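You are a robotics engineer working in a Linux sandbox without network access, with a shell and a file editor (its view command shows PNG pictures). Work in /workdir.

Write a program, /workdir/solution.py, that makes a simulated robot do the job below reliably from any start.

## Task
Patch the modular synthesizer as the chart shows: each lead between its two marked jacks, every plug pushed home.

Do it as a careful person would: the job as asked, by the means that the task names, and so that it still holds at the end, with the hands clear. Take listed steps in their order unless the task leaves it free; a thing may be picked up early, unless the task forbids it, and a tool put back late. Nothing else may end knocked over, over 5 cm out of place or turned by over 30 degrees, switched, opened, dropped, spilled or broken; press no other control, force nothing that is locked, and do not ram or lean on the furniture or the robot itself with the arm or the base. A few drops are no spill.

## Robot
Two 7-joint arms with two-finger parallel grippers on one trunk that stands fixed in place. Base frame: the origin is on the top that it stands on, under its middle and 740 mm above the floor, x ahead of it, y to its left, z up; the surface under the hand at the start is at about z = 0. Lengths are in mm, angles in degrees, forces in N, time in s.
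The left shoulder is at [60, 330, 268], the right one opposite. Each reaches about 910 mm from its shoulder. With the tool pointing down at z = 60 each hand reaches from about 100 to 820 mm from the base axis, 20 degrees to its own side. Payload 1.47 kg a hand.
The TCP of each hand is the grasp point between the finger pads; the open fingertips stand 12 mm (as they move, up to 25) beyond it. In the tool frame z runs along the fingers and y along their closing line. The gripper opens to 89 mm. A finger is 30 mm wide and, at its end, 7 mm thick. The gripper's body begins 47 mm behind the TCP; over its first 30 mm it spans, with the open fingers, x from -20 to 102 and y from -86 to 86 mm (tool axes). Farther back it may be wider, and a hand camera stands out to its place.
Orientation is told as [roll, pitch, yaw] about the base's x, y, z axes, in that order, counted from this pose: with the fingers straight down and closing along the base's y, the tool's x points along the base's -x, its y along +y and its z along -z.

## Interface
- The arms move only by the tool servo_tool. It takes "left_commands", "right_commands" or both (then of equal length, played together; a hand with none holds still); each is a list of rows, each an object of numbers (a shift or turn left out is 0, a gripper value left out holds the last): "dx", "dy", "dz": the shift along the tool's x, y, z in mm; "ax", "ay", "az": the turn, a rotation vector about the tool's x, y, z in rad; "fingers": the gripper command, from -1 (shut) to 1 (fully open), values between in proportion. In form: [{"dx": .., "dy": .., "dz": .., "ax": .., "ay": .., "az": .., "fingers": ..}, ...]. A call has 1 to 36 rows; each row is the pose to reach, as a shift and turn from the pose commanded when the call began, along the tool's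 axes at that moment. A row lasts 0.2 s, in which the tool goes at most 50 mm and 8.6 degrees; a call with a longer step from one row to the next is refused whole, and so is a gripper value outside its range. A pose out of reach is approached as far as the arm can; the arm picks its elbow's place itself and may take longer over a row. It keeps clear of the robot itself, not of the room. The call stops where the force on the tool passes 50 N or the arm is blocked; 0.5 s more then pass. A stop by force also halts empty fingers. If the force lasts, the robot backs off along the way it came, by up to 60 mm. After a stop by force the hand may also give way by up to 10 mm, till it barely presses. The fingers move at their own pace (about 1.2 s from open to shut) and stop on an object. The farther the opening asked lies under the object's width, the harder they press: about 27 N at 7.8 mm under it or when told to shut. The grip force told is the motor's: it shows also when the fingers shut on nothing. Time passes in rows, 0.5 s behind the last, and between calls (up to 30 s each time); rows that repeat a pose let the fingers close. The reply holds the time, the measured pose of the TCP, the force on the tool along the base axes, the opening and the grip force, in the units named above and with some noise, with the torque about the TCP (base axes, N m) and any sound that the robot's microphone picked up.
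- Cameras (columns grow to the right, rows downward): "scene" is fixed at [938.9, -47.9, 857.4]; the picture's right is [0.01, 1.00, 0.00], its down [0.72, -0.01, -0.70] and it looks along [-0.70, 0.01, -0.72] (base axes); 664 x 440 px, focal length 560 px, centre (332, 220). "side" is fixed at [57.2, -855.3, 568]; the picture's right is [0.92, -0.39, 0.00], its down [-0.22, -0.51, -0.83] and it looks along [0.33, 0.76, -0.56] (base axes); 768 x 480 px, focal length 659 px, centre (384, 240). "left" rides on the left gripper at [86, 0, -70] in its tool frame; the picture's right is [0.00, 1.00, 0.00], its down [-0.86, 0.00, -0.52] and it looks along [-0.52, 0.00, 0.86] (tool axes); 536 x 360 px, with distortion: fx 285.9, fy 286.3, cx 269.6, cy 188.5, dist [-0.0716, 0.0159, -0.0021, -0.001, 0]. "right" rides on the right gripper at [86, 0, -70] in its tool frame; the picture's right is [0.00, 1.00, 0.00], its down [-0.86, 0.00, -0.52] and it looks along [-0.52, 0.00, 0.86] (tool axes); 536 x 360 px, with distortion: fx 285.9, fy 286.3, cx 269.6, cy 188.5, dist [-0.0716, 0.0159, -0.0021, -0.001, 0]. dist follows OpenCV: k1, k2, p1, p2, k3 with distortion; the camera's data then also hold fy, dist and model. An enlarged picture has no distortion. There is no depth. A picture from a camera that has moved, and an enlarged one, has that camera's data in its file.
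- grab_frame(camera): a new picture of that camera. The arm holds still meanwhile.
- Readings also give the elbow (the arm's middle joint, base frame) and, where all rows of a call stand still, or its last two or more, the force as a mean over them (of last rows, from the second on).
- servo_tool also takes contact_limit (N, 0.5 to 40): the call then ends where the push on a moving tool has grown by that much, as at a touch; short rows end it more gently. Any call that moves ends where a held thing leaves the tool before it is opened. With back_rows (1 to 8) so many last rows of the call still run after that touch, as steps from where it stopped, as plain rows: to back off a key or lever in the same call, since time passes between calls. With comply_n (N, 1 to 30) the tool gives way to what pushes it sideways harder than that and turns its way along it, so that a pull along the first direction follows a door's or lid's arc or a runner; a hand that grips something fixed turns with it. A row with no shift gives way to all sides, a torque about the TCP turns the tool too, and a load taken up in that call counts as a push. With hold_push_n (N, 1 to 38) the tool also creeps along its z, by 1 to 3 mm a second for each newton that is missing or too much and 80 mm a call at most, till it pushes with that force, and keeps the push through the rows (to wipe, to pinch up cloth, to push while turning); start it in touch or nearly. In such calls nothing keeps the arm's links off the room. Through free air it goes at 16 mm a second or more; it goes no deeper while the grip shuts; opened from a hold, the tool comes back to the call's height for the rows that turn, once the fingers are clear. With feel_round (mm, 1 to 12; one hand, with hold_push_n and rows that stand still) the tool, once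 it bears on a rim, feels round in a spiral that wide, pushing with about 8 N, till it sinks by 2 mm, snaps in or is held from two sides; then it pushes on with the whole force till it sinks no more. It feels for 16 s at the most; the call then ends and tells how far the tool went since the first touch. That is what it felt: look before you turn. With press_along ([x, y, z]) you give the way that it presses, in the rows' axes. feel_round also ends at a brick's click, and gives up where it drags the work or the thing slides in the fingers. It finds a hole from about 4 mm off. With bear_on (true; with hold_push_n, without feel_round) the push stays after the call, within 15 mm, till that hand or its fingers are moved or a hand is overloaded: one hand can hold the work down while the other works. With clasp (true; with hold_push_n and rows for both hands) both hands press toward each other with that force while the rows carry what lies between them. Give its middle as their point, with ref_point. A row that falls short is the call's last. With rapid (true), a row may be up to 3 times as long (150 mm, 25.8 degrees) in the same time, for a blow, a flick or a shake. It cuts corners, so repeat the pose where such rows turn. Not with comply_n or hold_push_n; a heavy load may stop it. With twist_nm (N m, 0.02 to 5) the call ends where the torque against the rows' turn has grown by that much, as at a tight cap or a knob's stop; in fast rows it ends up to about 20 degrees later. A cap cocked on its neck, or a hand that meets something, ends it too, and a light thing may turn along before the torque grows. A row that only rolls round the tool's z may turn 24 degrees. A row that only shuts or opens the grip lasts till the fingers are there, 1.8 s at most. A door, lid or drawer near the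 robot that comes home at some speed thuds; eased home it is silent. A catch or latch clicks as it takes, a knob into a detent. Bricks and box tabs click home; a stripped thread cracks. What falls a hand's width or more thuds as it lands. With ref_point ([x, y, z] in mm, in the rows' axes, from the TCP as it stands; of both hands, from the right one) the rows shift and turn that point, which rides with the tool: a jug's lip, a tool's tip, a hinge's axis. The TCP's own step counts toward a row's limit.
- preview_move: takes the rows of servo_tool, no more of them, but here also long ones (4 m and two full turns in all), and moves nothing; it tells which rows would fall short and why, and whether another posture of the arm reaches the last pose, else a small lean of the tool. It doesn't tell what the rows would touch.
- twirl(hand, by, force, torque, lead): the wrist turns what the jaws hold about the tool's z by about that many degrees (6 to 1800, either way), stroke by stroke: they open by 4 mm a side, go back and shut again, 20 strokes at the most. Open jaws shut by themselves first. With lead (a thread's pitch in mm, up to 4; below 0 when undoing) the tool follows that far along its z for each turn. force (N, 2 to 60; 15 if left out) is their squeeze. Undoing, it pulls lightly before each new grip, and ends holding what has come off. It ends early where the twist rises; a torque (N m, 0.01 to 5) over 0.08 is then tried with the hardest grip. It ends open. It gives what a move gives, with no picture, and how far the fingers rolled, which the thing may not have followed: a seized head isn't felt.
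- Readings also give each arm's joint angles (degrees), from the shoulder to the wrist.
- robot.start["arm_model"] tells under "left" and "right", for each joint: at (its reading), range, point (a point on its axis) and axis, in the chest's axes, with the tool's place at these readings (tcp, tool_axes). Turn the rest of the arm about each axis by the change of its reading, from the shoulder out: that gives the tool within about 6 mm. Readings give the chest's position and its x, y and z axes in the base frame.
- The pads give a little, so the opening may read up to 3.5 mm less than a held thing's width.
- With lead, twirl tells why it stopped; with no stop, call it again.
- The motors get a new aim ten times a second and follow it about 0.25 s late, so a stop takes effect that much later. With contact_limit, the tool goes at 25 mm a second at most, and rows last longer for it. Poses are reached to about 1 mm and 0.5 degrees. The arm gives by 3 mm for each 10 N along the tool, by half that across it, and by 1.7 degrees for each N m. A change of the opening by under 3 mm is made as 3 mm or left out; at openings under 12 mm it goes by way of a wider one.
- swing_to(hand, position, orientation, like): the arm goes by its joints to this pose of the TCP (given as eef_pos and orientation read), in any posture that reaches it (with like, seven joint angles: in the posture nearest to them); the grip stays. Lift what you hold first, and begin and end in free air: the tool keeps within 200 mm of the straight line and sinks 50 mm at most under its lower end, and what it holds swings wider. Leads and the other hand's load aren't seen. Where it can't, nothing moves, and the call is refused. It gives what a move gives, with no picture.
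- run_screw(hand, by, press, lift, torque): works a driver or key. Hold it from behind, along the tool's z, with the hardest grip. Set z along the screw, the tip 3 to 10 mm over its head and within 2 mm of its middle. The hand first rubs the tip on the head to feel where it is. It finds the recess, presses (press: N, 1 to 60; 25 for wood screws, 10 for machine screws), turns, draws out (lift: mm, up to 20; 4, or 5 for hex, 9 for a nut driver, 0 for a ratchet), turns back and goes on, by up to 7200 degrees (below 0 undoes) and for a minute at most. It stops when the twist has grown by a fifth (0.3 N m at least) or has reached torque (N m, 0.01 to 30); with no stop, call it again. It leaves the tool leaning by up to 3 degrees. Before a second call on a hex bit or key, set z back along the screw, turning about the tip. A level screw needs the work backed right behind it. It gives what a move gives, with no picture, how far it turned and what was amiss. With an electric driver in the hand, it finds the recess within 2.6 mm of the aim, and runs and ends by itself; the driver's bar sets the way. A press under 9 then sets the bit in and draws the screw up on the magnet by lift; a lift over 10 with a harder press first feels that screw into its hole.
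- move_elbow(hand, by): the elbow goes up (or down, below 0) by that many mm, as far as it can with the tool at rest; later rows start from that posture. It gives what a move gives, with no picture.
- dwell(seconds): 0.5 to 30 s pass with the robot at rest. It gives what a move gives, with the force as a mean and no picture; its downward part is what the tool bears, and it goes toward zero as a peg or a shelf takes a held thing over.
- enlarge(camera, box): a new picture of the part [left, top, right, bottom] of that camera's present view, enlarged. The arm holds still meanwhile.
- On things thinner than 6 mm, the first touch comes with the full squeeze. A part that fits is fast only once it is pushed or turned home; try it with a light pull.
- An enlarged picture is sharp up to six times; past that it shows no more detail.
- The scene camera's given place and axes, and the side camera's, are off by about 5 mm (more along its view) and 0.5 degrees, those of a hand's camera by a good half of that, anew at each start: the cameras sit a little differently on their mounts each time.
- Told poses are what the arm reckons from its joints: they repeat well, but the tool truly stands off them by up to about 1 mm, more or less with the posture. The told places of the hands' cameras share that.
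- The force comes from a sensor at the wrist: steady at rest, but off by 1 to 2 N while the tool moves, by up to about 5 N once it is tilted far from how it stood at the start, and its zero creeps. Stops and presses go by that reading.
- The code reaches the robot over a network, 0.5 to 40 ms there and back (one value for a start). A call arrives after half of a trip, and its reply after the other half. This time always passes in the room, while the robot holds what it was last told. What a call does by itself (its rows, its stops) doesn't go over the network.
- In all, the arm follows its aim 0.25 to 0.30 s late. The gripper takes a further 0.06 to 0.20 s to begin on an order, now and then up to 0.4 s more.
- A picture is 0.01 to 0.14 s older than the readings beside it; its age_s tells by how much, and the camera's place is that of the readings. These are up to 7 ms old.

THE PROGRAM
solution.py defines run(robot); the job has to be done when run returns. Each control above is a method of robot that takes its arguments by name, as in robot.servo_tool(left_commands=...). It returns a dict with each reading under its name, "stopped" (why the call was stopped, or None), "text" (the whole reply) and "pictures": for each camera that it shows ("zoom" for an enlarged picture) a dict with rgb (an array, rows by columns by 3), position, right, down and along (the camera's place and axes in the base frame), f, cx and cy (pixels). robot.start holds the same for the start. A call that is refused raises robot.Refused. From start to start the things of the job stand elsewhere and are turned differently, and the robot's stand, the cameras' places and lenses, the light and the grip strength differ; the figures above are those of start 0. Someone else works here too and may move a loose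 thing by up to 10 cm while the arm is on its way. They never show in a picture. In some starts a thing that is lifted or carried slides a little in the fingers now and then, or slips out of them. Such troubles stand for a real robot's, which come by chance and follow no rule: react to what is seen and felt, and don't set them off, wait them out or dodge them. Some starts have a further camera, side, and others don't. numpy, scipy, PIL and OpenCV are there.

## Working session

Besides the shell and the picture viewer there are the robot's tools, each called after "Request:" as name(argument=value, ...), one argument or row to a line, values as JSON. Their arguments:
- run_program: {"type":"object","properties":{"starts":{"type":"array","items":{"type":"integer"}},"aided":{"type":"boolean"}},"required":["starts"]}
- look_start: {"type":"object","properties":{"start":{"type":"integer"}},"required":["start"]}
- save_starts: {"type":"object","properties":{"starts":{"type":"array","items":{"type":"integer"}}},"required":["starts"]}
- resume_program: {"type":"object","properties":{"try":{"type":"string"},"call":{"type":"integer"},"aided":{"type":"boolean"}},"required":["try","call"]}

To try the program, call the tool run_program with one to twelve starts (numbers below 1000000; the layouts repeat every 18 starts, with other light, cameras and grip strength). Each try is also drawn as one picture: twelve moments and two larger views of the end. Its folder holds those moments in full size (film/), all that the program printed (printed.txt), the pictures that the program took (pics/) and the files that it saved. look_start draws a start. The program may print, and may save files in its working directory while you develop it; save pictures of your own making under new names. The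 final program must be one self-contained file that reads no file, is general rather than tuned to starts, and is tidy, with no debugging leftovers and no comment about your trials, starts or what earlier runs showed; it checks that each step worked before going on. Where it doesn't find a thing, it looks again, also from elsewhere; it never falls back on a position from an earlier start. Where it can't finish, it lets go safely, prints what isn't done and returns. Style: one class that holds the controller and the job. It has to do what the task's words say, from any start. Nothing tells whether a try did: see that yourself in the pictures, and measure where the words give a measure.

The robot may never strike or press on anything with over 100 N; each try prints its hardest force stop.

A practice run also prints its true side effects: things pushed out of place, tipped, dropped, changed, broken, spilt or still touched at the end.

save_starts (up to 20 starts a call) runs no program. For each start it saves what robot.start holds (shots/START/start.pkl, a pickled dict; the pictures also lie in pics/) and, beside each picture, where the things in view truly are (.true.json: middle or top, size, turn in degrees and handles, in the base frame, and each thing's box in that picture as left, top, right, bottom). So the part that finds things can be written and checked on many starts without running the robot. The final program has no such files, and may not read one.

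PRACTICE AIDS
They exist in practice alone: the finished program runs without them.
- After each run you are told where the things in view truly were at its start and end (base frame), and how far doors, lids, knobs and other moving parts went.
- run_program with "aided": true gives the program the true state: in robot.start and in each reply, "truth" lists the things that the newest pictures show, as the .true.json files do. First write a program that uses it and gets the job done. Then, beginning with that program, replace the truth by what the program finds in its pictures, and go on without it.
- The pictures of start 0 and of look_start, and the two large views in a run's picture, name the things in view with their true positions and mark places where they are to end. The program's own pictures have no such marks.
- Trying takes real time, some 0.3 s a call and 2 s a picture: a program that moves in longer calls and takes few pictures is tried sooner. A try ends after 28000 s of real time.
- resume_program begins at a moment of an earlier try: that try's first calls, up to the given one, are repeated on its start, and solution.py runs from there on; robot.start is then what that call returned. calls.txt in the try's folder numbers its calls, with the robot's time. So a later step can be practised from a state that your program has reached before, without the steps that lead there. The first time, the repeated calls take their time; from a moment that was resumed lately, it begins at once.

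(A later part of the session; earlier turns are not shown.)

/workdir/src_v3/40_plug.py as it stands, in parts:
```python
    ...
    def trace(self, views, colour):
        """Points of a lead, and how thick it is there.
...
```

```bash
cd /workdir; ls runs | tail -14; for d in runs/023_start*; do echo "== $d $(head -c 600 $d/printed.txt | tr '\n' ' ')"; done; cat k1.py a4.py q1.py mkres.py exp_job.py
```

```text
021_start1
022_start7
023_start0
023_start1
023_start10
023_start12
023_start13
023_start2
023_start3
023_start4
023_start6
023_start7
023_start8
023_start9
== runs/023_start0 8 lay red 0@258; take failed g(150 -270 8) az184 el0 s0.85@387; take failed g(152 -275 8) az187 el0 s0.90@415; e2; lay red 91.0@691; lay red 0@743 
== runs/023_start1 8  
== runs/023_start10 8 blocked FILTER OUT 32@403 
== runs/023_start12 8 lay red 0@243; enter failed FILTER IN@314; STOP swing_to stopped (right hand): the force on the tool passed its limit at 64 N (the readings are from after the stop); the command@562; approach failed y(82 -489 8) az231 el0 s0.98@562; take failed y(81 -488 8) az229 el0 s0.98@583; STOP swing_to stopped (right hand): the force on the tool passed its limit at 62 N (the readings are from after the stop); the command@602; approach failed y(81 -488 8) az229 el0 s0.98@602; lay yellow 139.0@624 
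== runs/023_start13 8 e2; e5; wriggle@574; wriggle@581 
== runs/023_start2 8 e2; lay green 59.0@310; e5; lay yellow 0@489; e2; blocked FILTER IN 32@652 
== runs/023_start3 8 lay blue 43.0@117; lay red 75.0@271; e2; take failed y(84 -473 8) az238 el0 s0.99@579; lay yellow 139.0@604; carry failed@605; lay yellow 0@701; lay yellow 0@745 
== runs/023_start4 8 slip OSC RAMP 32@213; slip OSC RAMP 35@225; lost w26@233; lay red 0@233 
== runs/023_start6 8 lay red 139.0@242; carry failed@243; lay red 187.0@271; carry failed@272; lay red 155.0@299; carry failed@300; lay red 171.0@330; carry failed@331; approach failed y(467 111 111) az235 el49 s0.61@426; lay yellow 0@649; enter failed FILTER OUT@773; carry failed@789; lay yellow 0@789; approach failed y(377 -347 8) az326 el0 s0.97@842; lay yellow 0@878; wriggle@962 
== runs/023_start7 8 lay red 123.0@228; lay green 43.0@414; blocked ENV OUT 32@479; blocked ENV OUT 32@521 
== runs/023_start8 8 lay red 91.0@241; carry failed@248; take failed g(246 -184 8) az194 el0 s0.85@468; take failed g(248 -181 8) az190 el0 s0.93@500; take failed g(240 -179 8) az186 el0 s0.95@522; take failed g(240 -180 8) az187 el0 s0.94@542; lay red 107.0@593; lay green 219.0@738; carry failed@739; lay green 0@778 
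== runs/023_start9 8 take failed r(137 157 7) az174 el0 s1.00@182; blocked AMP IN 32@371; e5; approach failed r(268 270 8) az67 el0 s0.95@692; approach failed r(266 270 8) az68 el0 s0.95@783; take failed r(265 271 8) az69 el0 s0.96@818; lay red 155.0@914; carry failed@915; lay red 75.0@954; take failed r(257 248 2) az192 el-11 s1.00@1017; lay red 59.0@1050 
from a8 import *
exec(open('dev_tail.py').read().split('class Dev')[0])
ims=[]
for arg in sys.argv[1:]:
    run,last=arg.split(':'); d,L=load(run); d.state=dict(d.state); d.possible=lambda h,p:True
    E=[e for e in L[int(last)-6:int(last)]]; V=[e['view'] for e in E]; hand=V[0].hand; d.seated=dict(E[0]['seated'])
    for h in HANDS: d.state[h+'_joint angles']=np.degrees(E[-1]['joints'][h])
    d.study(V); g=d.plan(hand); print(arg,P(g.plug),g.slant,g.held.behind,I(g.goal[0]),g.side,'%.1f'%g.cost)
    C=d.cord_grasps(hand,g.plug); print(sorted({(int(c.held.behind),) for c in C}))
    pts={int(c.held.behind):c.goal[0]+c.goal[1]@(c.held.tip-(MIDDLE+c.held.behind)*c.held.axis)+6*c.side for c in C}
    print({k:I(v) for k,v in sorted(pts.items())})
    mid=g.goal[0]
    for v in [V[k] for k in (1,2,3,5)]:
        im=cv2.resize(v.rgb,None,fx=3,fy=3,interpolation=cv2.INTER_CUBIC); im=(255*(im/255.)**0.7).astype(np.uint8)
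        for q in d.project(v,d.cords[g.plug.colour])*3+1: cv2.circle(im,tuple(q.astype(int).tolist()),1,(255,0,255),-1)
        for k,p in pts.items(): cv2.circle(im,tuple((d.project(v,p)*3+1).astype(int).tolist()),5,(255,255,255) if k!=g.held.behind else (255,0,0),1)
        c=(d.project(v,(mid+g.plug.tip)/2)*3).astype(int); im=np.pad(im,((240,240),(240,240),(0,0))); c=c.clip(0,[1607,1079]); ims.append(im[c[1]:c[1]+480,c[0]:c[0]+480])
mont(ims,4)
from a8 import *
import time
exec(open('dev_tail.py').read().split('class Dev')[0])
def desc(g): return g and '%s -> %s sl %d beh %d J%s c%.1f'%(P(g.plug),g.jack,g.slant,g.held.behind,I(np.degrees(g.joints)),g.cost)
for arg in sys.argv[1:]:
    run,*only=arg.split(':')
    d,L=load(run); d.state=dict(d.state); d.possible=lambda h,p:True
    for i,E in surveys(L):
        if len(E)<6 or only and str(i) not in only: continue
        V=[e['view'] for e in E]; hand=V[0].hand; d.seated=dict(E[0]['seated'])
        for h in HANDS: d.state[h+'_joint angles']=np.degrees(E[-1]['joints'][h])
        d.study(V); t0=time.time(); g=d.plan(hand); s=''; t=time.time()-t0
        print(run,i,hand[0],desc(g),'%.1fs'%t)
        for p in d.loose:
            if SIDE[hand]*d.to_panel(p.tip)[1]<-120: continue
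            C=sorted(d.choices(hand,p),key=lambda g:g.cost); cg=[g for g in C if g.held.behind]
            s=''
            if cg:
                keep=d.cords[p.colour]; d.cords[p.colour]=np.zeros((0,3)); r=d.rank(hand,cg[0].joints,cg[0].held,d.layings(hand,cg[0].held)); s='at %s lay %d'%(I(cg[0].goal[0]),len(r))+(' %s c%.1f'%(I(r[0][1].pose[0]),r[0][0]) if r else ''); d.cords[p.colour]=keep
            print('     ',len(C),desc(C[0]) if C else P(p),'| cord',len(cg),desc(cg[0]).split('->')[1] if cg else '',s)
from off import *
ims=[]
for a in sys.argv[2:]:
    run,i=a.split(':'); d,L=load(run)
    for k in i.split(','):
        e=L[int(k)]; im=e['view'].rgb.copy(); cv2.putText(im,f'{run}:{k} {e["tag"]}',(5,20),0,0.6,(255,255,255),2); ims.append(im)
mont(ims,int(sys.argv[1]),w=536,h=358)
"""python3 mkres.py body.py RUN:picture:time ... -> exp.py that resumes with the state logged at that picture"""
import sys,pickle,base64,glob,numpy as np
from types import SimpleNamespace
S={}
for a in sys.argv[2:]:
    run,i,t=a.split(':'); D=pickle.load(open(f'runs/{run}/log.pkl','rb')); e=D['log'][int(i)]
    n=int(run.split('start')[1].split('_')[0]); st=pickle.load(open(f'shots/{n%18}/start.pkl','rb'))
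    pics={h:{k:(v if k!='rgb' else None) for k,v in st['pictures'][h].items()} for h in('left','right')}
    S[float(t)]=dict(start={k:v for k,v in st.items() if k not in('pictures','truth')},pics=pics,hand=e['view']['hand'],held=e['held'],seated=e['seated'],arg=e['arg'],**{k:D[k] for k in('mount','panel','chart','patch','grey')})
b=base64.b64encode(pickle.dumps(S)).decode()
open('exp.py','w').write(f'''
import base64
STATES=pickle.loads(base64.b64decode("{b}"))
class Wrap:
    def __init__(s,robot,S):
        s.r=robot; s.start=dict(S['start']); s.start.update({{k:v for k,v in robot.start.items() if k!='pictures'}})
        s.start['pictures']={{h:dict(p,rgb=np.zeros((360,536,3),np.uint8)) for h,p in S['pics'].items()}}
        s.start['arm_model']=S['start']['arm_model']
    def __getattr__(s,k): return getattr(s.r,k)
def run(robot):
    t=robot.start['t']; S=STATES[min(STATES,key=lambda k:abs(k-t))]
    d=Dev(Wrap(robot,S))
    for k in('mount','panel','chart','patch','grey','seated'): setattr(d,k,S[k])
    d.held[S['hand']]=S['held']
    try: body(d,S['hand'],S)
    finally: d.dump(); print('; '.join(d.events))
'''+open(sys.argv[1]).read())
def run(robot):
    d=Dev(robot)
    try: d.job()
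    finally: d.dump(); print(len(d.seated),'; '.join(d.events))
```

```bash
cd /workdir; grep -h "SLIDE 3[35]" runs/023_start*/trace.txt | cut -c1-230 | awk 'NR%6==0' ; echo; grep -h -B1 -A6 "!! slip" runs/023_start*/trace.txt | grep -v touch | cut -c1-260; grep -h "AMP IN" runs/023_start7/trace.txt | cut -c1-200
```

```text
[c534 705s p120] SLIDE 33.0  snap 15.5/-0 17.4/2 19.4/6 21.9/8 25.2/8 ['heard: snap'] 29.2/8
[c264 326s p62] SLIDE 33.0  snap 14.9/2 17.2/4 19.1/8 22.6/11 25.2/12 28.3/12 ['heard: snap'] 30.3/19
[c140 175s p36] SLIDE 33.0  snap 15.3/0 17.0/3 19.4/8 21.5/10 25.1/10 ['heard: snap'] 28.4/10
[c511 670s p110] SLIDE 33.0  snap 14.2/0 15.2/6 16.9/11 17.9/17 19.2/22 24.7/14 28.2/12 ['heard: snap'] 30.4/18
[c409 565s p99] SLIDE 33.0  snap 15.5/1 16.9/7 18.8/13 21.5/15 25.3/11 ['heard: snap'] 29.0/11
[c219 273s p50] SLIDE 33.0  snap 15.0/2 17.4/6 17.6/12 20.2/15 23.0/16 26.5/16 ['heard: snap'] 29.5/15
[c89 102s p25] SLIDE 33.0  snap 14.9/2 17.2/8 17.6/14 19.3/17 22.4/18 26.2/16 ['heard: snap'] 29.7/15
[c546 700s p130] SLIDE 33.0  snap 14.1/0 15.9/2 18.6/4 20.5/9 24.1/8 27.7/8 ['heard: snap'] 29.9/10
[c355 454s p76] SLIDE 33.0  snap 15.1/2 16.6/5 18.1/11 19.8/14 24.8/12 28.2/11 ['heard: snap'] 31.0/12
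[c145 185s p36] SLIDE 33.0  snap 14.1/4 16.7/5 18.6/8 20.0/14 22.1/18 25.6/16 29.3/16 ['heard: snap'] 31.1/19
[c492 638s p108] SLIDE 33.0  snap 13.7/-0 15.9/5 18.1/9 20.3/11 24.3/9 27.8/10 ['heard: snap'] 29.7/15
[c400 530s p87] SLIDE 33.0  snap 15.2/0 17.9/4 19.6/7 22.4/9 25.7/9 ['heard: snap'] 29.8/9
[c141 173s p36] SLIDE 33.0  snap 14.5/0 16.2/5 17.7/10 19.2/14 20.3/20 25.4/13 ['heard: snap'] 29.3/13
[c559 728s p116] SLIDE 33.0  snap 15.6/-0 17.4/4 18.9/12 20.1/18 23.5/14 27.6/13 ['heard: snap'] 30.5/15
[c314 393s p74] SLIDE 33.0  snap 14.3/-1 16.3/3 18.1/7 19.5/12 23.2/12 26.4/13 ['heard: snap'] 29.7/13
[c147 183s p38] SLIDE 33.0  snap 14.4/1 16.8/3 18.2/9 19.3/14 23.1/14 26.6/14 ['heard: snap'] 29.9/14
[c556 728s p123] SLIDE 33.0  snap 14.5/3 16.5/6 18.0/11 19.3/16 22.3/16 25.3/16 ['heard: snap'] 29.0/16

[c213 274s p49] SLIDE 33.0   14.9/2 16.5/6 17.8/15 18.7/20 20.1/27 21.3/26 22.4/28 23.7/29 24.3/31 25.3/32 25.7/32 26.8/33
[c213 274s p49] !! slip OSC RAMP 32
[c225 285s p49] SLIDE 35.0   11.8/1 14.4/2 17.2/3 20.9/4 24.5/4 27.3/6 30.0/8 33.0/9 35.5/11
[c225 285s p49] !! slip OSC RAMP 35
[c232 292s p49] SLIDE 0   23.0/6 22.9/-3 21.6/-11 14.4/-1
[c233 293s p49]  measure False [49.4 -2.8 68.1] slant 51.3 s0.85 w 25.5 F (0 -0 1)
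[c233 293s p49] !! lost w26
[c233 293s p49] !! lay red 0
[c250 317s p55] SURVEY left r(97 158 8) az170 el0 s0.95; r(275 131 49) az127 el-62 s0.61; g(99 -201 8) az194 el0 s0.99; g(111 -253 8) az196 el0 s0.98
[c251 317s p55] PLAN r(275 131 49) az127 el-62 s0.61 -> OSC RAMP slant 45 behind 0 side [0.6 0.8 0.2] J(17 7 -6 130 25 79 66) cost 20.9 nos 0 7s
[c584 756s p123] PLAN y(256 -339 8) az197 el0 s0.69 -> AMP IN slant 62 behind 0 side [ 0.  -0.1  1. ] J(-15 -4 16 144 -1 68 162) cost 17.4 nos 0 3s
[c589 767s p124] PLAN y(262 -361 2) az220 el-15 s1.00 -> AMP IN slant 45 behind 0 side [ 0.1 -0.5  0.9] J(4 4 -6 137 -6 76 127) cost 8.1 nos 0 3s
[c616 810s p129] ENTER AMP IN True tries 1 side 120 (-0 0 0 -0) cost 0.2
[c633 824s p131] SEAT True ['AMP IN 1.3']
[c730 959s p156] CHECK right ['AMP LEVEL 0.3', 'ENV OUT 0.1', 'AMP IN 1.5', 'FILTER OUT -0.3', 'AMP IN 1.3']
```

```bash
cd /workdir; cat > peaks.py <<'E'
import re,sys,glob
for f in sorted(glob.glob('runs/%s_start*/trace.txt'%sys.argv[1])):
    out=[]
    for l in open(f):
        if 'SLIDE 33' in l:
            v=[(float(a),int(b)) for a,b in re.findall(r'(-?[\d.]+)/(-?\d+)',l)]
            if not v: continue
            pk=max([b for a,b in v if a<24] or [0]); out.append('%d/%d%s'%(pk,v[-1][1],'' if 'snap' in l else '!'))
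    print(f.split('/')[1],*out)
E
python3 peaks.py 023; grep -A22 "PLAN r(275 131 49)" runs/023_start4/trace.txt | cut -c1-220; grep -B3 "SEAT True \['AMP IN 1.3" runs/023_start7/trace.txt | cut -c1-200
```

```text
023_start0 19/18 13/14 22/23 23/16 12/18 8/8 29/19 10/11
023_start1 14/14 12/12 20/18 11/19 12/18 16/16 14/14 22/13
023_start10 17/15 10/10 18/17 17/13 18/16 16/30! 16/16 22/18 19/15
023_start12 20/17 13/12 10/12 14/14 15/11 17/17 23/17 18/16
023_start13 18/18 22/18 16/15 20/15 10/11 9/10 10/10 23/18
023_start2 18/15 10/9 15/17 17/14 15/15 13/14 9/10 20/28! 16/16
023_start3 18/16 10/10 12/12 14/12 18/17 15/15 9/9 10/11
023_start4 22/18 18/19 29/33! 9/12 25/17 10/8 11/15 12/12 19/17
023_start6 16/19 11/11 16/15 9/9 10/10 17/16 8/9 24/16
023_start7 10/14 20/13 12/11 25/18 12/15 16/28! 19/26! 18/15 14/19 12/10
023_start8 14/13 20/25 26/16 12/13 13/14 15/14 23/17 21/18
023_start9 23/18 14/14 24/19 15/14 19/30! 25/25 18/18 16/16 15/16
[c251 317s p55] PLAN r(275 131 49) az127 el-62 s0.61 -> OSC RAMP slant 45 behind 0 side [0.6 0.8 0.2] J(17 7 -6 130 25 79 66) cost 20.9 nos 0 7s
[c254 328s p56]  inspect r(286 110 31) az240 el-84 s0.66
[c255 328s p56] PLAN r(286 110 31) az240 el-84 s1.00 -> OSC RAMP slant 36 behind 0 side [ 0.9 -0.5 -0. ] J(36 25 -0 107 8 84 0) cost -16.6 nos 0 4s
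[c265 348s p57]  inspect r(288 113 30) az298 el-89 s0.64
[c267 351s p58]  inspect r(289 114 30) az343 el-89 s0.66
[c269 353s p59]  inspect r(288 114 30) az225 el-90 s0.67
[c275 359s p59] SLIDE 33.0  snap 23.5/1 23.6/9 27.4/10 ['heard: snap'] 30.3/12
[c279 364s p60] SEAT True ['OSC RAMP 0.1']
[c295 383s p66] SURVEY left r(97 155 8) az173 el0 s0.96; g(110 -249 8) az193 el0 s0.99; g(99 -201 8) az194 el0 s0.99
[c296 383s p66] PLAN r(97 155 8) az173 el0 s0.96 -> FILTER IN slant 62 behind 0 side [0. 0. 1.] J(50 -21 -6 161 17 63 -152) cost -11.1 nos 0 3s
[c302 395s p67]  inspect r(99 155 3) az174 el-8 s0.82
[c303 395s p67] PLAN r(99 155 3) az174 el-8 s1.00 -> FILTER IN slant 54 behind 0 side [-0.1  0.   1. ] J(49 -24 -4 163 18 64 -151) cost -12.3 nos 0 1s
[c311 407s p68]  inspect r(99 155 2) az173 el-10 s0.84
[c313 410s p69]  inspect r(99 153 3) az174 el-9 s0.82
[c315 412s p70]  inspect r(99 152 3) az175 el-9 s0.85
[c318 416s p71]  measure True [39.5  0.7 56.1] slant 54.2 s0.82 w 15.2 F (-0 0 0)
[c330 433s p72]  measure True [40.6  0.9 55.9] slant 55.3 s0.85 w 15.2 F (0 -0 1)
[c330 433s p72] CARRY 228 (83 13 7 120 -34 93 -29) snag 0
[c333 437s p73]  measure True [40.5  0.8 55.6] slant 55.2 s0.85 w 15.2 F (0 -0 1)
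[c335 441s p73] ENTER FILTER IN True tries 1 side 228 (-30 -33 0 0) cost 0.8
[c340 445s p73] SLIDE 14.0   9.3/1 10.8/4 11.9/7 12.5/9 15.1/6
[c350 452s p74] SLIDE 33.0  snap 15.1/2 16.4/6 18.5/10 19.5/19 20.5/25 24.3/19 26.7/17 ['heard: snap'] 30.0/17
[c354 458s p75] SEAT True ['FILTER IN 0.1']
[c616 810s p129] ENTER AMP IN True tries 1 side 120 (-0 0 0 -0) cost 0.2
[c620 813s p129] SLIDE 14.0   8.7/0 11.5/2 12.3/4 14.0/4
[c629 819s p130] SLIDE 33.0  snap 14.0/0 15.5/4 18.5/6 20.6/14 23.4/11 26.6/12 ['heard: snap'] 29.1/19
[c633 824s p131] SEAT True ['AMP IN 1.3']
```

```bash
cd /workdir; grep -v "touch\|measure\|inspect\|SLIDE 14" runs/023_start9/trace.txt | sed -n '28,200p' | cut -c1-210
```

```text
[c293 392s p75] CARRY 72 (48 18 1 109 -17 97 -17) snag 0
[c296 398s p75] ENTER AMP LEVEL True tries 1 side 72 (0 0 -0 -0) cost 0.4
[c309 407s p76] SLIDE 33.0  snap 14.1/1 17.0/4 17.2/11 19.1/15 24.8/10 28.3/10 ['heard: snap'] 30.2/14
[c313 413s p77] SEAT True ['AMP LEVEL -0.1']
[c329 432s p83] SURVEY right r(261 266 8) az72 el0 s0.98; y(195 -264 3) az197 el-18 s0.90; y(332 -312 4) az274 el-15 s0.82; g(260 -284 5) az216 el-12 s0.91
[c330 432s p83] PLAN y(195 -264 3) az197 el-18 s0.90 -> AMP IN slant 54 behind 0 side [-0.3 -0.1  1. ] J(57 -39 -37 165 -19 69 -157) cost 7.2 nos 0 6s
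[c352 466s p88] CARRY 168 (81 -34 10 169 -52 68 -49) snag 0
[c357 474s p89] ENTER AMP IN True tries 1 side 168 (-38 -25 0 0) cost 1.6
[c371 484s p90] SLIDE 33.0 blocked  14.3/3 15.9/7 17.5/12 19.0/18 21.5/19 25.2/18 26.2/22 26.2/30
[c371 484s p90] !! blocked AMP IN 32
[c383 495s p90] SLIDE 0   24.8/1 23.1/-4 23.2/-14 22.9/-23 19.3/-22 10.1/-5 4.2/0 0.5/0 -2.5/0
[c395 518s p92] CARRY 264 (-28 -34 -4 169 47 79 42) snag 0
[c416 546s p97] ENTER AMP IN True tries 5 side 264 (-13 -124 3 30) cost 3.2
[c433 558s p98] SLIDE 33.0  snap 14.4/2 16.2/8 17.3/13 18.7/20 20.0/25 22.4/20 26.0/18 27.9/23 ['heard: snap'] 29.3/25
[c437 564s p99] SEAT True ['AMP IN nan']
[c456 592s p105] SURVEY right r(261 265 8) az72 el0 s0.96; y(124 -214 8) az205 el0 s0.98; g(232 -367 8) az237 el0 s0.98
[c457 592s p105] PLAN g(232 -367 8) az237 el0 s0.98 -> ENV OUT slant 54 behind 0 side [ 0.1 -0.1  1. ] J(21 -9 -2 152 -18 71 151) cost -16.7 nos 0 4s
[c476 627s p110] CARRY 0 (20 32 10 93 20 104 28) snag 0
[c479 633s p110] ENTER ENV OUT True tries 1 side 0 (0 0 -0 -0) cost 1.3
[c494 644s p111] SLIDE 33.0  snap 15.6/1 17.1/8 17.1/17 19.4/18 23.7/14 26.8/15 ['heard: snap'] 30.0/18
[c498 650s p112] SEAT True ['ENV OUT nan']
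[c514 670s p118] SURVEY right r(261 266 8) az72 el0 s0.97; y(124 -216 8) az206 el0 s0.99
[c515 670s p118] PLAN y(124 -216 8) az206 el0 s0.99 -> FILTER OUT slant 62 behind 0 side [-0.1  0.1  1. ] J(57 -18 -9 158 2 68 -157) cost -12.8 nos 0 3s
[c539 713s p122] CARRY 144 (79 18 7 120 -51 90 -33) snag 0
[c542 718s p122] ENTER FILTER OUT True tries 1 side 144 (-0 0 0 -0) cost 1.4
[c556 728s p123] SLIDE 33.0  snap 14.5/3 16.5/6 18.0/11 19.3/16 22.3/16 25.3/16 ['heard: snap'] 29.0/16
[c560 735s p124] SEAT True ['FILTER OUT 0.1']
[c563 737s p124]   REFUSED swing_to it found no way there; nothing moved
[c563 737s p124]   travel failed (296 -84 391) (32 -18 -3 111 24 100 -108) at (218 32 119) (92 26 -4 113 -38 90 -37)
[c565 739s p124]   REFUSED swing_to it found no way there; nothing moved
[c565 739s p124]   travel failed (327 -84 388) (27 -9 -3 103 26 105 -111) at (218 32 119) (93 26 -4 113 -38 90 -37)
[c567 740s p124]   REFUSED swing_to it found no way there; nothing moved
[c567 740s p124]   travel failed (266 -83 394) (37 -26 -3 117 21 96 -105) at (218 32 119) (93 26 -4 113 -38 90 -37)
[c584 761s p130] SURVEY right r(265 270 8) az69 el0 s0.97
[c584 761s p130] PLAN None nos 0 0s
[c590 770s p133] CHECK left ['LFO SINE 0.5', 'FILTER CUTOFF 0.3', 'OSC RAMP 0.3']
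[c598 781s p137] CHECK right ['AMP LEVEL 0.1', 'AMP IN 0.3', 'ENV OUT 0.3', 'FILTER OUT 0.1']
[c622 811s p146] SURVEY left r(268 271 8) az67 el0 s0.96
[c622 811s p146] PLAN None nos 0 1s
[c646 842s p155] SURVEY right r(264 270 8) az70 el0 s0.98
[c646 842s p155] PLAN None nos 0 0s
[c653 854s p158] CHECK left ['LFO SINE 0.5', 'FILTER CUTOFF 0.1', 'OSC RAMP 0.5']
[c661 866s p162] CHECK right ['AMP LEVEL 0.1', 'AMP IN 0.3', 'ENV OUT 0.1', 'FILTER OUT 0.1']
[c684 893s p171] SURVEY left r(268 270 8) az67 el0 s0.95
[c685 893s p171] PLAN r(268 270 8) az67 el0 s0.95 -> None slant -50 behind 171 side [ 1.  -0.   0.1] J(17 21 10 114 13 87 -157) cost 11.5 nos 0 4s
[c692 916s p171]   travel failed (344 116 112) (17 21 10 114 13 87 -157) at (374 159 167) (9 13 10 114 13 91 -151)
[c692 916s p171] !! approach failed r(268 270 8) az67 el0 s0.95
[c714 946s p180] SURVEY left r(267 270 8) az68 el0 s0.97
[c714 946s p180] PLAN None nos 0 1s
[c736 972s p189] SURVEY right r(268 268 8) az66 el0 s0.96
[c736 972s p189] PLAN None nos 0 0s
[c742 984s p192] CHECK left ['LFO SINE 0.5', 'FILTER CUTOFF 0.1', 'OSC RAMP 0.7']
[c750 996s p196] CHECK right ['AMP LEVEL 0.1', 'AMP IN 0.3', 'ENV OUT 0.3', 'FILTER OUT 0.1']
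[c774 1026s p205] SURVEY left r(266 270 8) az68 el0 s0.95
[c775 1026s p205] PLAN r(266 270 8) az68 el0 s0.95 -> None slant -90 behind 155 side [-1.  -0.1  0.2] J(102 16 10 155 -62 86 146) cost 15.8 nos 0 4s
[c778 1034s p205]   REFUSED swing_to it found no way there; nothing moved
[c781 1041s p205]   REFUSED swing_to it found no way there; nothing moved
[c783 1042s p205]   REFUSED swing_to it found no way there; nothing moved
[c783 1042s p205]   travel failed (186 102 91) (102 16 10 155 -62 86 146) at (160 127 147) (136 2 -17 156 -48 92 123)
[c783 1042s p205] !! approach failed r(266 270 8) az68 el0 s0.95
[c810 1075s p214] SURVEY left r(265 271 8) az69 el0 s0.96
[c811 1075s p214] PLAN r(265 271 8) az69 el0 s0.96 -> None slant -70 behind 171 side [-0.3 -0.8  0.5] J(68 12 4 122 -23 86 136) cost 14.6 nos 0 4s
[c818 1095s p214] !! take failed r(265 271 8) az69 el0 s0.96
[c845 1132s p223] SURVEY left r(266 268 8) az67 el0 s0.96
[c845 1132s p223] PLAN None nos 0 1s
[c869 1162s p232] SURVEY right r(265 267 8) az68 el0 s0.98
[c869 1162s p232] PLAN None nos 0 0s
[c876 1174s p235] CHECK left ['LFO SINE 0.3', 'FILTER CUTOFF 0.1', 'OSC RAMP 0.3']
[c884 1186s p239] CHECK right ['AMP LEVEL 0.1', 'AMP IN 0.1', 'ENV OUT 0.1', 'FILTER OUT 0.3']
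[c907 1214s p248] SURVEY left r(267 267 8) az65 el0 s0.95
[c908 1214s p248] PLAN r(267 267 8) az65 el0 s0.95 -> None slant 50 behind 155 side [-0.8  0.3  0.5] J(96 -45 -28 170 -48 61 -109) cost 18.2 nos 0 4s
[c914 1231s p248] !! lay red 155.0
[c914 1231s p248] CARRY None (92 -38 -31 162 -48 58 -118) snag 0
[c915 1231s p248] !! carry failed
[c943 1272s p257] SURVEY left r(247 240 8) az75 el0 s0.98
[c944 1272s p257] PLAN r(247 240 8) az75 el0 s0.98 -> None slant 50 behind 75 side [-0.6  0.1  0.8] J(64 -14 6 157 -16 55 -132) cost 8.8 nos 0 4s
[c954 1300s p257] !! lay red 75.0
[c967 1323s p257] CARRY 0 (-45 21 58 132 -16 80 -168) snag 0
[c1001 1373s p266] SURVEY left r(255 248 8) az193 el0 s0.96
[c1002 1373s p266] PLAN r(255 248 8) az193 el0 s0.96 -> None slant 75 behind 0 side [-0.   0.1  1. ] J(48 -26 -45 159 -8 53 -155) cost 7.3 nos 0 4s
[c1006 1382s p267] PLAN r(256 248 3) az192 el-8 s1.00 -> FILTER IN slant 62 behind 0 side [-0.2  0.1  1. ] J(58 -27 -54 156 -10 59 -154) cost -8.1 nos 0 3s
[c1017 1397s p270] !! take failed r(257 248 2) az192 el-11 s1.00
[c1043 1436s p279] SURVEY left r(256 250 8) az192 el0 s0.96
[c1044 1436s p279] PLAN r(256 250 8) az192 el0 s0.96 -> None slant -90 behind 59 side [-0.3  0.8  0.5] J(-29 7 -12 157 62 70 -143) cost 12.6 nos 0 4s
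[c1050 1452s p279] !! lay red 59.0
[c1061 1467s p279] CARRY 0 (10 -5 1 151 0 34 -95) snag 0
[c1093 1510s p288] SURVEY left r(502 307 8) az1 el0 s0.97
[c1094 1510s p288] PLAN r(502 307 8) az1 el0 s0.97 -> FILTER IN slant 54 behind 0 side [ 0.  -0.1  1. ] J(29 -2 0 166 59 -26 -34) cost -11.2 nos 0 4s
[c1098 1518s p289] PLAN r(499 307 2) az2 el-8 s1.00 -> FILTER IN slant 45 behind 0 side [ 0.1 -0.1  1. ] J(27 -1 0 166 54 -27 -30) cost -11.7 nos 0 2s
[c1121 1558s p294] CARRY 204 (69 -9 16 143 -43 68 -47) snag 0
[c1126 1566s p295] ENTER FILTER IN True tries 1 side 204 (-41 -18 0 0) cost 1.0
[c1139 1576s p296] SLIDE 33.0  snap 14.6/2 16.7/5 18.8/10 19.9/15 24.3/11 28.0/12 ['heard: snap'] 30.1/16
[c1143 1582s p297] SEAT True ['FILTER IN 0.1']
[c1156 1604s p301] CHECK left ['LFO SINE 0.3', 'FILTER CUTOFF 0.1', 'OSC RAMP 0.3', 'FILTER IN 0.3']
[c1164 1615s p305] CHECK right ['AMP LEVEL -0.1', 'AMP IN 0.5', 'ENV OUT 0.1', 'FILTER OUT 0.1']
```

```bash
cd /workdir; grep -v "SLIDE 14" runs/023_start9/trace.txt | sed -n '1,60p' | cut -c1-230; grep -A14 "c1006 " runs/023_start9/trace.txt | cut -c1-200
```

```text
[c18 19s p7] cal right True [-0.8  0.7  4.8  0.2 -0.1  0. ] [351.6   9.4  52.   -0. ] [546.6  18.4   0.2]
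[c34 36s p13] cal left True [ 2.7 -0.2  1.2 -0.3 -0.3 -0.2] [351.6   9.9  52.   -0.1] [546.6  18.4   0.2]
[c50 54s p19] SURVEY left r(139 159 8) az173 el0 s0.95; r(145 205 8) az174 el0 s0.92; b(306 434 8) az157 el0 s0.97; b(287 390 8) az157 el0 s0.96; g(249 -264 8) az191 el0 s0.99; g(275 -324 -15) az221 el-33 s0.91
[c51 54s p19] PLAN b(306 434 8) az157 el0 s0.97 -> LFO SINE slant 45 behind 0 side [0. 0. 1.] J(29 19 -32 124 -10 81 157) cost 2.2 nos 0 6s
[c55 67s p20]  inspect b(305 436 7) az156 el-1 s0.81
[c57 69s p21]  inspect b(305 436 7) az156 el-1 s0.84
[c59 72s p22]  inspect b(304 436 7) az156 el0 s0.80
[c61 72s p23]  inspect b(305 436 7) az156 el-0 s0.81
[c64 77s p24]  measure True [31.7  0.5 64. ] slant 45.1 s0.74 w 15.1 F (0 -0 -1)
[c68 82s p25]  measure True [32.8 -0.2 64.1] slant 45.4 s0.80 w 15.5 F (0 0 -0)
[c68 82s p25] CARRY 276 (44 8 6 123 -24 90 -25) snag 0
[c71 88s p25] ENTER LFO SINE True tries 1 side 276 (0 -0 -0 0) cost 0.2
[c88 100s p26] SLIDE 33.0  snap 15.3/-1 17.4/6 17.7/14 17.7/23 20.1/22 24.1/16 28.1/14 ['heard: snap'] 31.0/18
[c92 106s p27] SEAT True ['LFO SINE nan']
[c108 124s p33] SURVEY left r(139 158 8) az174 el0 s0.94; r(144 206 8) az173 el0 s0.92; b(314 369 8) az140 el0 s0.95; g(249 -264 8) az191 el0 s1.00; g(258 -311 8) az191 el0 s0.89
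[c109 124s p33] PLAN b(314 369 8) az140 el0 s0.95 -> FILTER CUTOFF slant 45 behind 0 side [0.1 0.1 1. ] J(16 17 -5 124 -14 83 155) cost -17.6 nos 0 5s
[c112 135s p34]  inspect b(313 370 7) az139 el-0 s0.81
[c114 138s p35]  inspect b(313 370 7) az139 el-0 s0.84
[c115 140s p35]   touch lower take (366 329 31) (-0 -1 0)
[c119 146s p36]  measure True [30.6  0.5 64.6] slant 45.5 s0.79 w 15.5 F (-0 -1 -1)
[c131 168s p37]  measure True [31.6  0.7 64.4] slant 45.4 s0.81 w 15.5 F (-0 0 -1)
[c131 168s p37] CARRY 264 (52 26 13 97 -27 99 -23) snag 0
[c134 174s p37] ENTER FILTER CUTOFF True tries 1 side 264 (-0 -0 0 0) cost 0.2
[c147 183s p38] SLIDE 33.0  snap 14.4/1 16.8/3 18.2/9 19.3/14 23.1/14 26.6/14 ['heard: snap'] 29.9/14
[c151 189s p39] SEAT True ['FILTER CUTOFF 0.1']
[c168 210s p45] SURVEY left r(139 158 8) az174 el0 s0.94; r(145 204 8) az175 el0 s0.92; g(249 -263 8) az191 el0 s1.00; g(256 -311 8) az192 el0 s0.84
[c169 210s p45] PLAN r(139 158 8) az174 el0 s0.94 -> OSC RAMP slant 54 behind 0 side [-0.  -0.1  1. ] J(40 -4 -0 146 15 72 -153) cost 8.2 nos 0 3s
[c175 224s p46]  inspect r(137 157 7) az174 el0 s0.82
[c177 226s p47]  inspect r(132 151 15) az179 el7 s0.86
[c178 229s p47]   touch lower take (200 148 32) (0 -1 1)
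[c182 236s p47] !! take failed r(137 157 7) az174 el0 s1.00
[c198 256s p53] SURVEY left r(98 146 8) az208 el0 s0.98; r(110 203 8) az193 el0 s0.97; g(249 -264 8) az190 el0 s0.99; g(255 -310 8) az189 el0 s0.87
[c199 256s p53] PLAN r(98 146 8) az208 el0 s0.98 -> OSC RAMP slant 54 behind 0 side [ 0.1 -0.1  1. ] J(28 -23 1 166 29 67 -140) cost 7.1 nos 0 4s
[c204 270s p54]  inspect r(98 145 8) az209 el0 s0.85
[c206 273s p55]  inspect r(98 145 7) az209 el0 s0.87
[c207 275s p55]   touch lower take (156 174 31) (-1 -1 2)
[c211 280s p56]  measure True [38.1 -0.1 58. ] slant 53.9 s0.84 w 16.6 F (-0 -1 -0)
[c221 295s p57]  measure True [39.9  0.1 57. ] slant 55.3 s0.79 w 16.6 F (-0 -0 -0)
[c221 295s p57] CARRY 192 (54 -24 15 163 -66 53 -52) snag 0
[c224 300s p57] ENTER OSC RAMP True tries 1 side 192 (-0 -0 0 0) cost 1.4
[c240 312s p58] SLIDE 33.0  snap 14.3/3 16.8/5 18.0/11 19.2/18 20.2/22 21.9/23 23.7/24 27.6/16 30.6/17 ['heard: snap'] 34.1/19
[c244 318s p59] SEAT True ['OSC RAMP nan']
[c263 342s p65] SURVEY left r(262 265 8) az71 el0 s0.99; g(249 -267 8) az194 el0 s0.98; g(260 -320 -0) az206 el-14 s0.88
[c263 342s p65] PLAN None nos 0 1s
[c277 363s p71] SURVEY right r(261 265 8) az72 el0 s0.97; y(140 -369 8) az218 el0 s0.98; y(170 -408 8) az219 el0 s0.97; g(259 -311 8) az191 el0 s0.99; g(249 -266 8) az193 el0 s0.98
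[c278 363s p71] PLAN g(259 -311 8) az191 el0 s0.99 -> AMP LEVEL slant 45 behind 0 side [ 0.  -0.1  1. ] J(58 22 -55 128 13 86 157) cost 3.9 nos 0 6s
[c281 374s p72]  inspect g(257 -311 8) az191 el0 s0.90
[c283 377s p73]  inspect g(257 -311 8) az191 el-0 s0.89
[c284 379s p73]   touch lower take (323 -302 30) (1 -0 1)
[c288 385s p74]  measure True [31.4 -0.6 63.5] slant 46.3 s0.80 w 15.5 F (2 -1 -0)
[c293 392s p75]  measure True [30.6  0.8 64. ] slant 46.3 s0.74 w 15.5 F (1 -1 -0)
[c293 392s p75] CARRY 72 (48 18 1 109 -17 97 -17) snag 0
[c296 398s p75] ENTER AMP LEVEL True tries 1 side 72 (0 0 -0 -0) cost 0.4
[c309 407s p76] SLIDE 33.0  snap 14.1/1 17.0/4 17.2/11 19.1/15 24.8/10 28.3/10 ['heard: snap'] 30.2/14
[c313 413s p77] SEAT True ['AMP LEVEL -0.1']
[c329 432s p83] SURVEY right r(261 266 8) az72 el0 s0.98; y(195 -264 3) az197 el-18 s0.90; y(332 -312 4) az274 el-15 s0.82; g(260 -284 5) az216 el-12 s0.91
[c330 432s p83] PLAN y(195 -264 3) az197 el-18 s0.90 -> AMP IN slant 54 behind 0 side [-0.3 -0.1  1. ] J(57 -39 -37 165 -19 69 -157) cost 7.2 nos 0 6s
[c333 441s p84]  inspect y(201 -264 2) az200 el-23 s0.79
[c335 443s p85]  inspect y(201 -264 1) az200 el-25 s0.84
[c337 445s p86]  inspect y(201 -263 1) az200 el-26 s0.86
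[c1006 1382s p267] PLAN r(256 248 3) az192 el-8 s1.00 -> FILTER IN slant 62 behind 0 side [-0.2  0.1  1. ] J(58 -27 -54 156 -10 59 -154) cost -8.1 nos 0 3s
[c1010 1387s p268]  inspect r(257 248 2) az192 el-11 s0.87
[c1012 1390s p269]  inspect r(257 248 2) az192 el-11 s0.85
[c1014 1392s p270]  inspect r(256 248 1) az192 el-11 s0.86
[c1017 1397s p270] !! take failed r(257 248 2) az192 el-11 s1.00
[c1043 1436s p279] SURVEY left r(256 250 8) az192 el0 s0.96
[c1044 1436s p279] PLAN r(256 250 8) az192 el0 s0.96 -> None slant -90 behind 59 side [-0.3  0.8  0.5] J(-29 7 -12 157 62 70 -143) cost 12.6 nos 0 4s
[c1050 1452s p279]  measure True [-114.7    0.    19. ] slant -90.0 s0.86 w 3.6 F (0 0 1)
[c1050 1452s p279] !! lay red 59.0
[c1061 1467s p279]  measure True [-114.7    0.    19. ] slant -90.0 s0.86 w 3.6 F (-0 0 1)
[c1061 1467s p279] CARRY 0 (10 -5 1 151 0 34 -95) snag 0
[c1063 1472s p279]   touch shift let_go (413 266 26) (-0 0 1)
[c1093 1510s p288] SURVEY left r(502 307 8) az1 el0 s0.97
[c1094 1510s p288] PLAN r(502 307 8) az1 el0 s0.97 -> FILTER IN slant 54 behind 0 side [ 0.  -0.1  1. ] J(29 -2 0 166 59 -26 -34) cost -11.2 nos 0 4s
[c1097 1518s p289]  inspect r(499 307 2) az2 el-8 s0.75
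```

```bash
cd /workdir; python3 q1.py 3 023_start9:44,45,46,47,267,268,269,270,271
```

```text
(no output)
```

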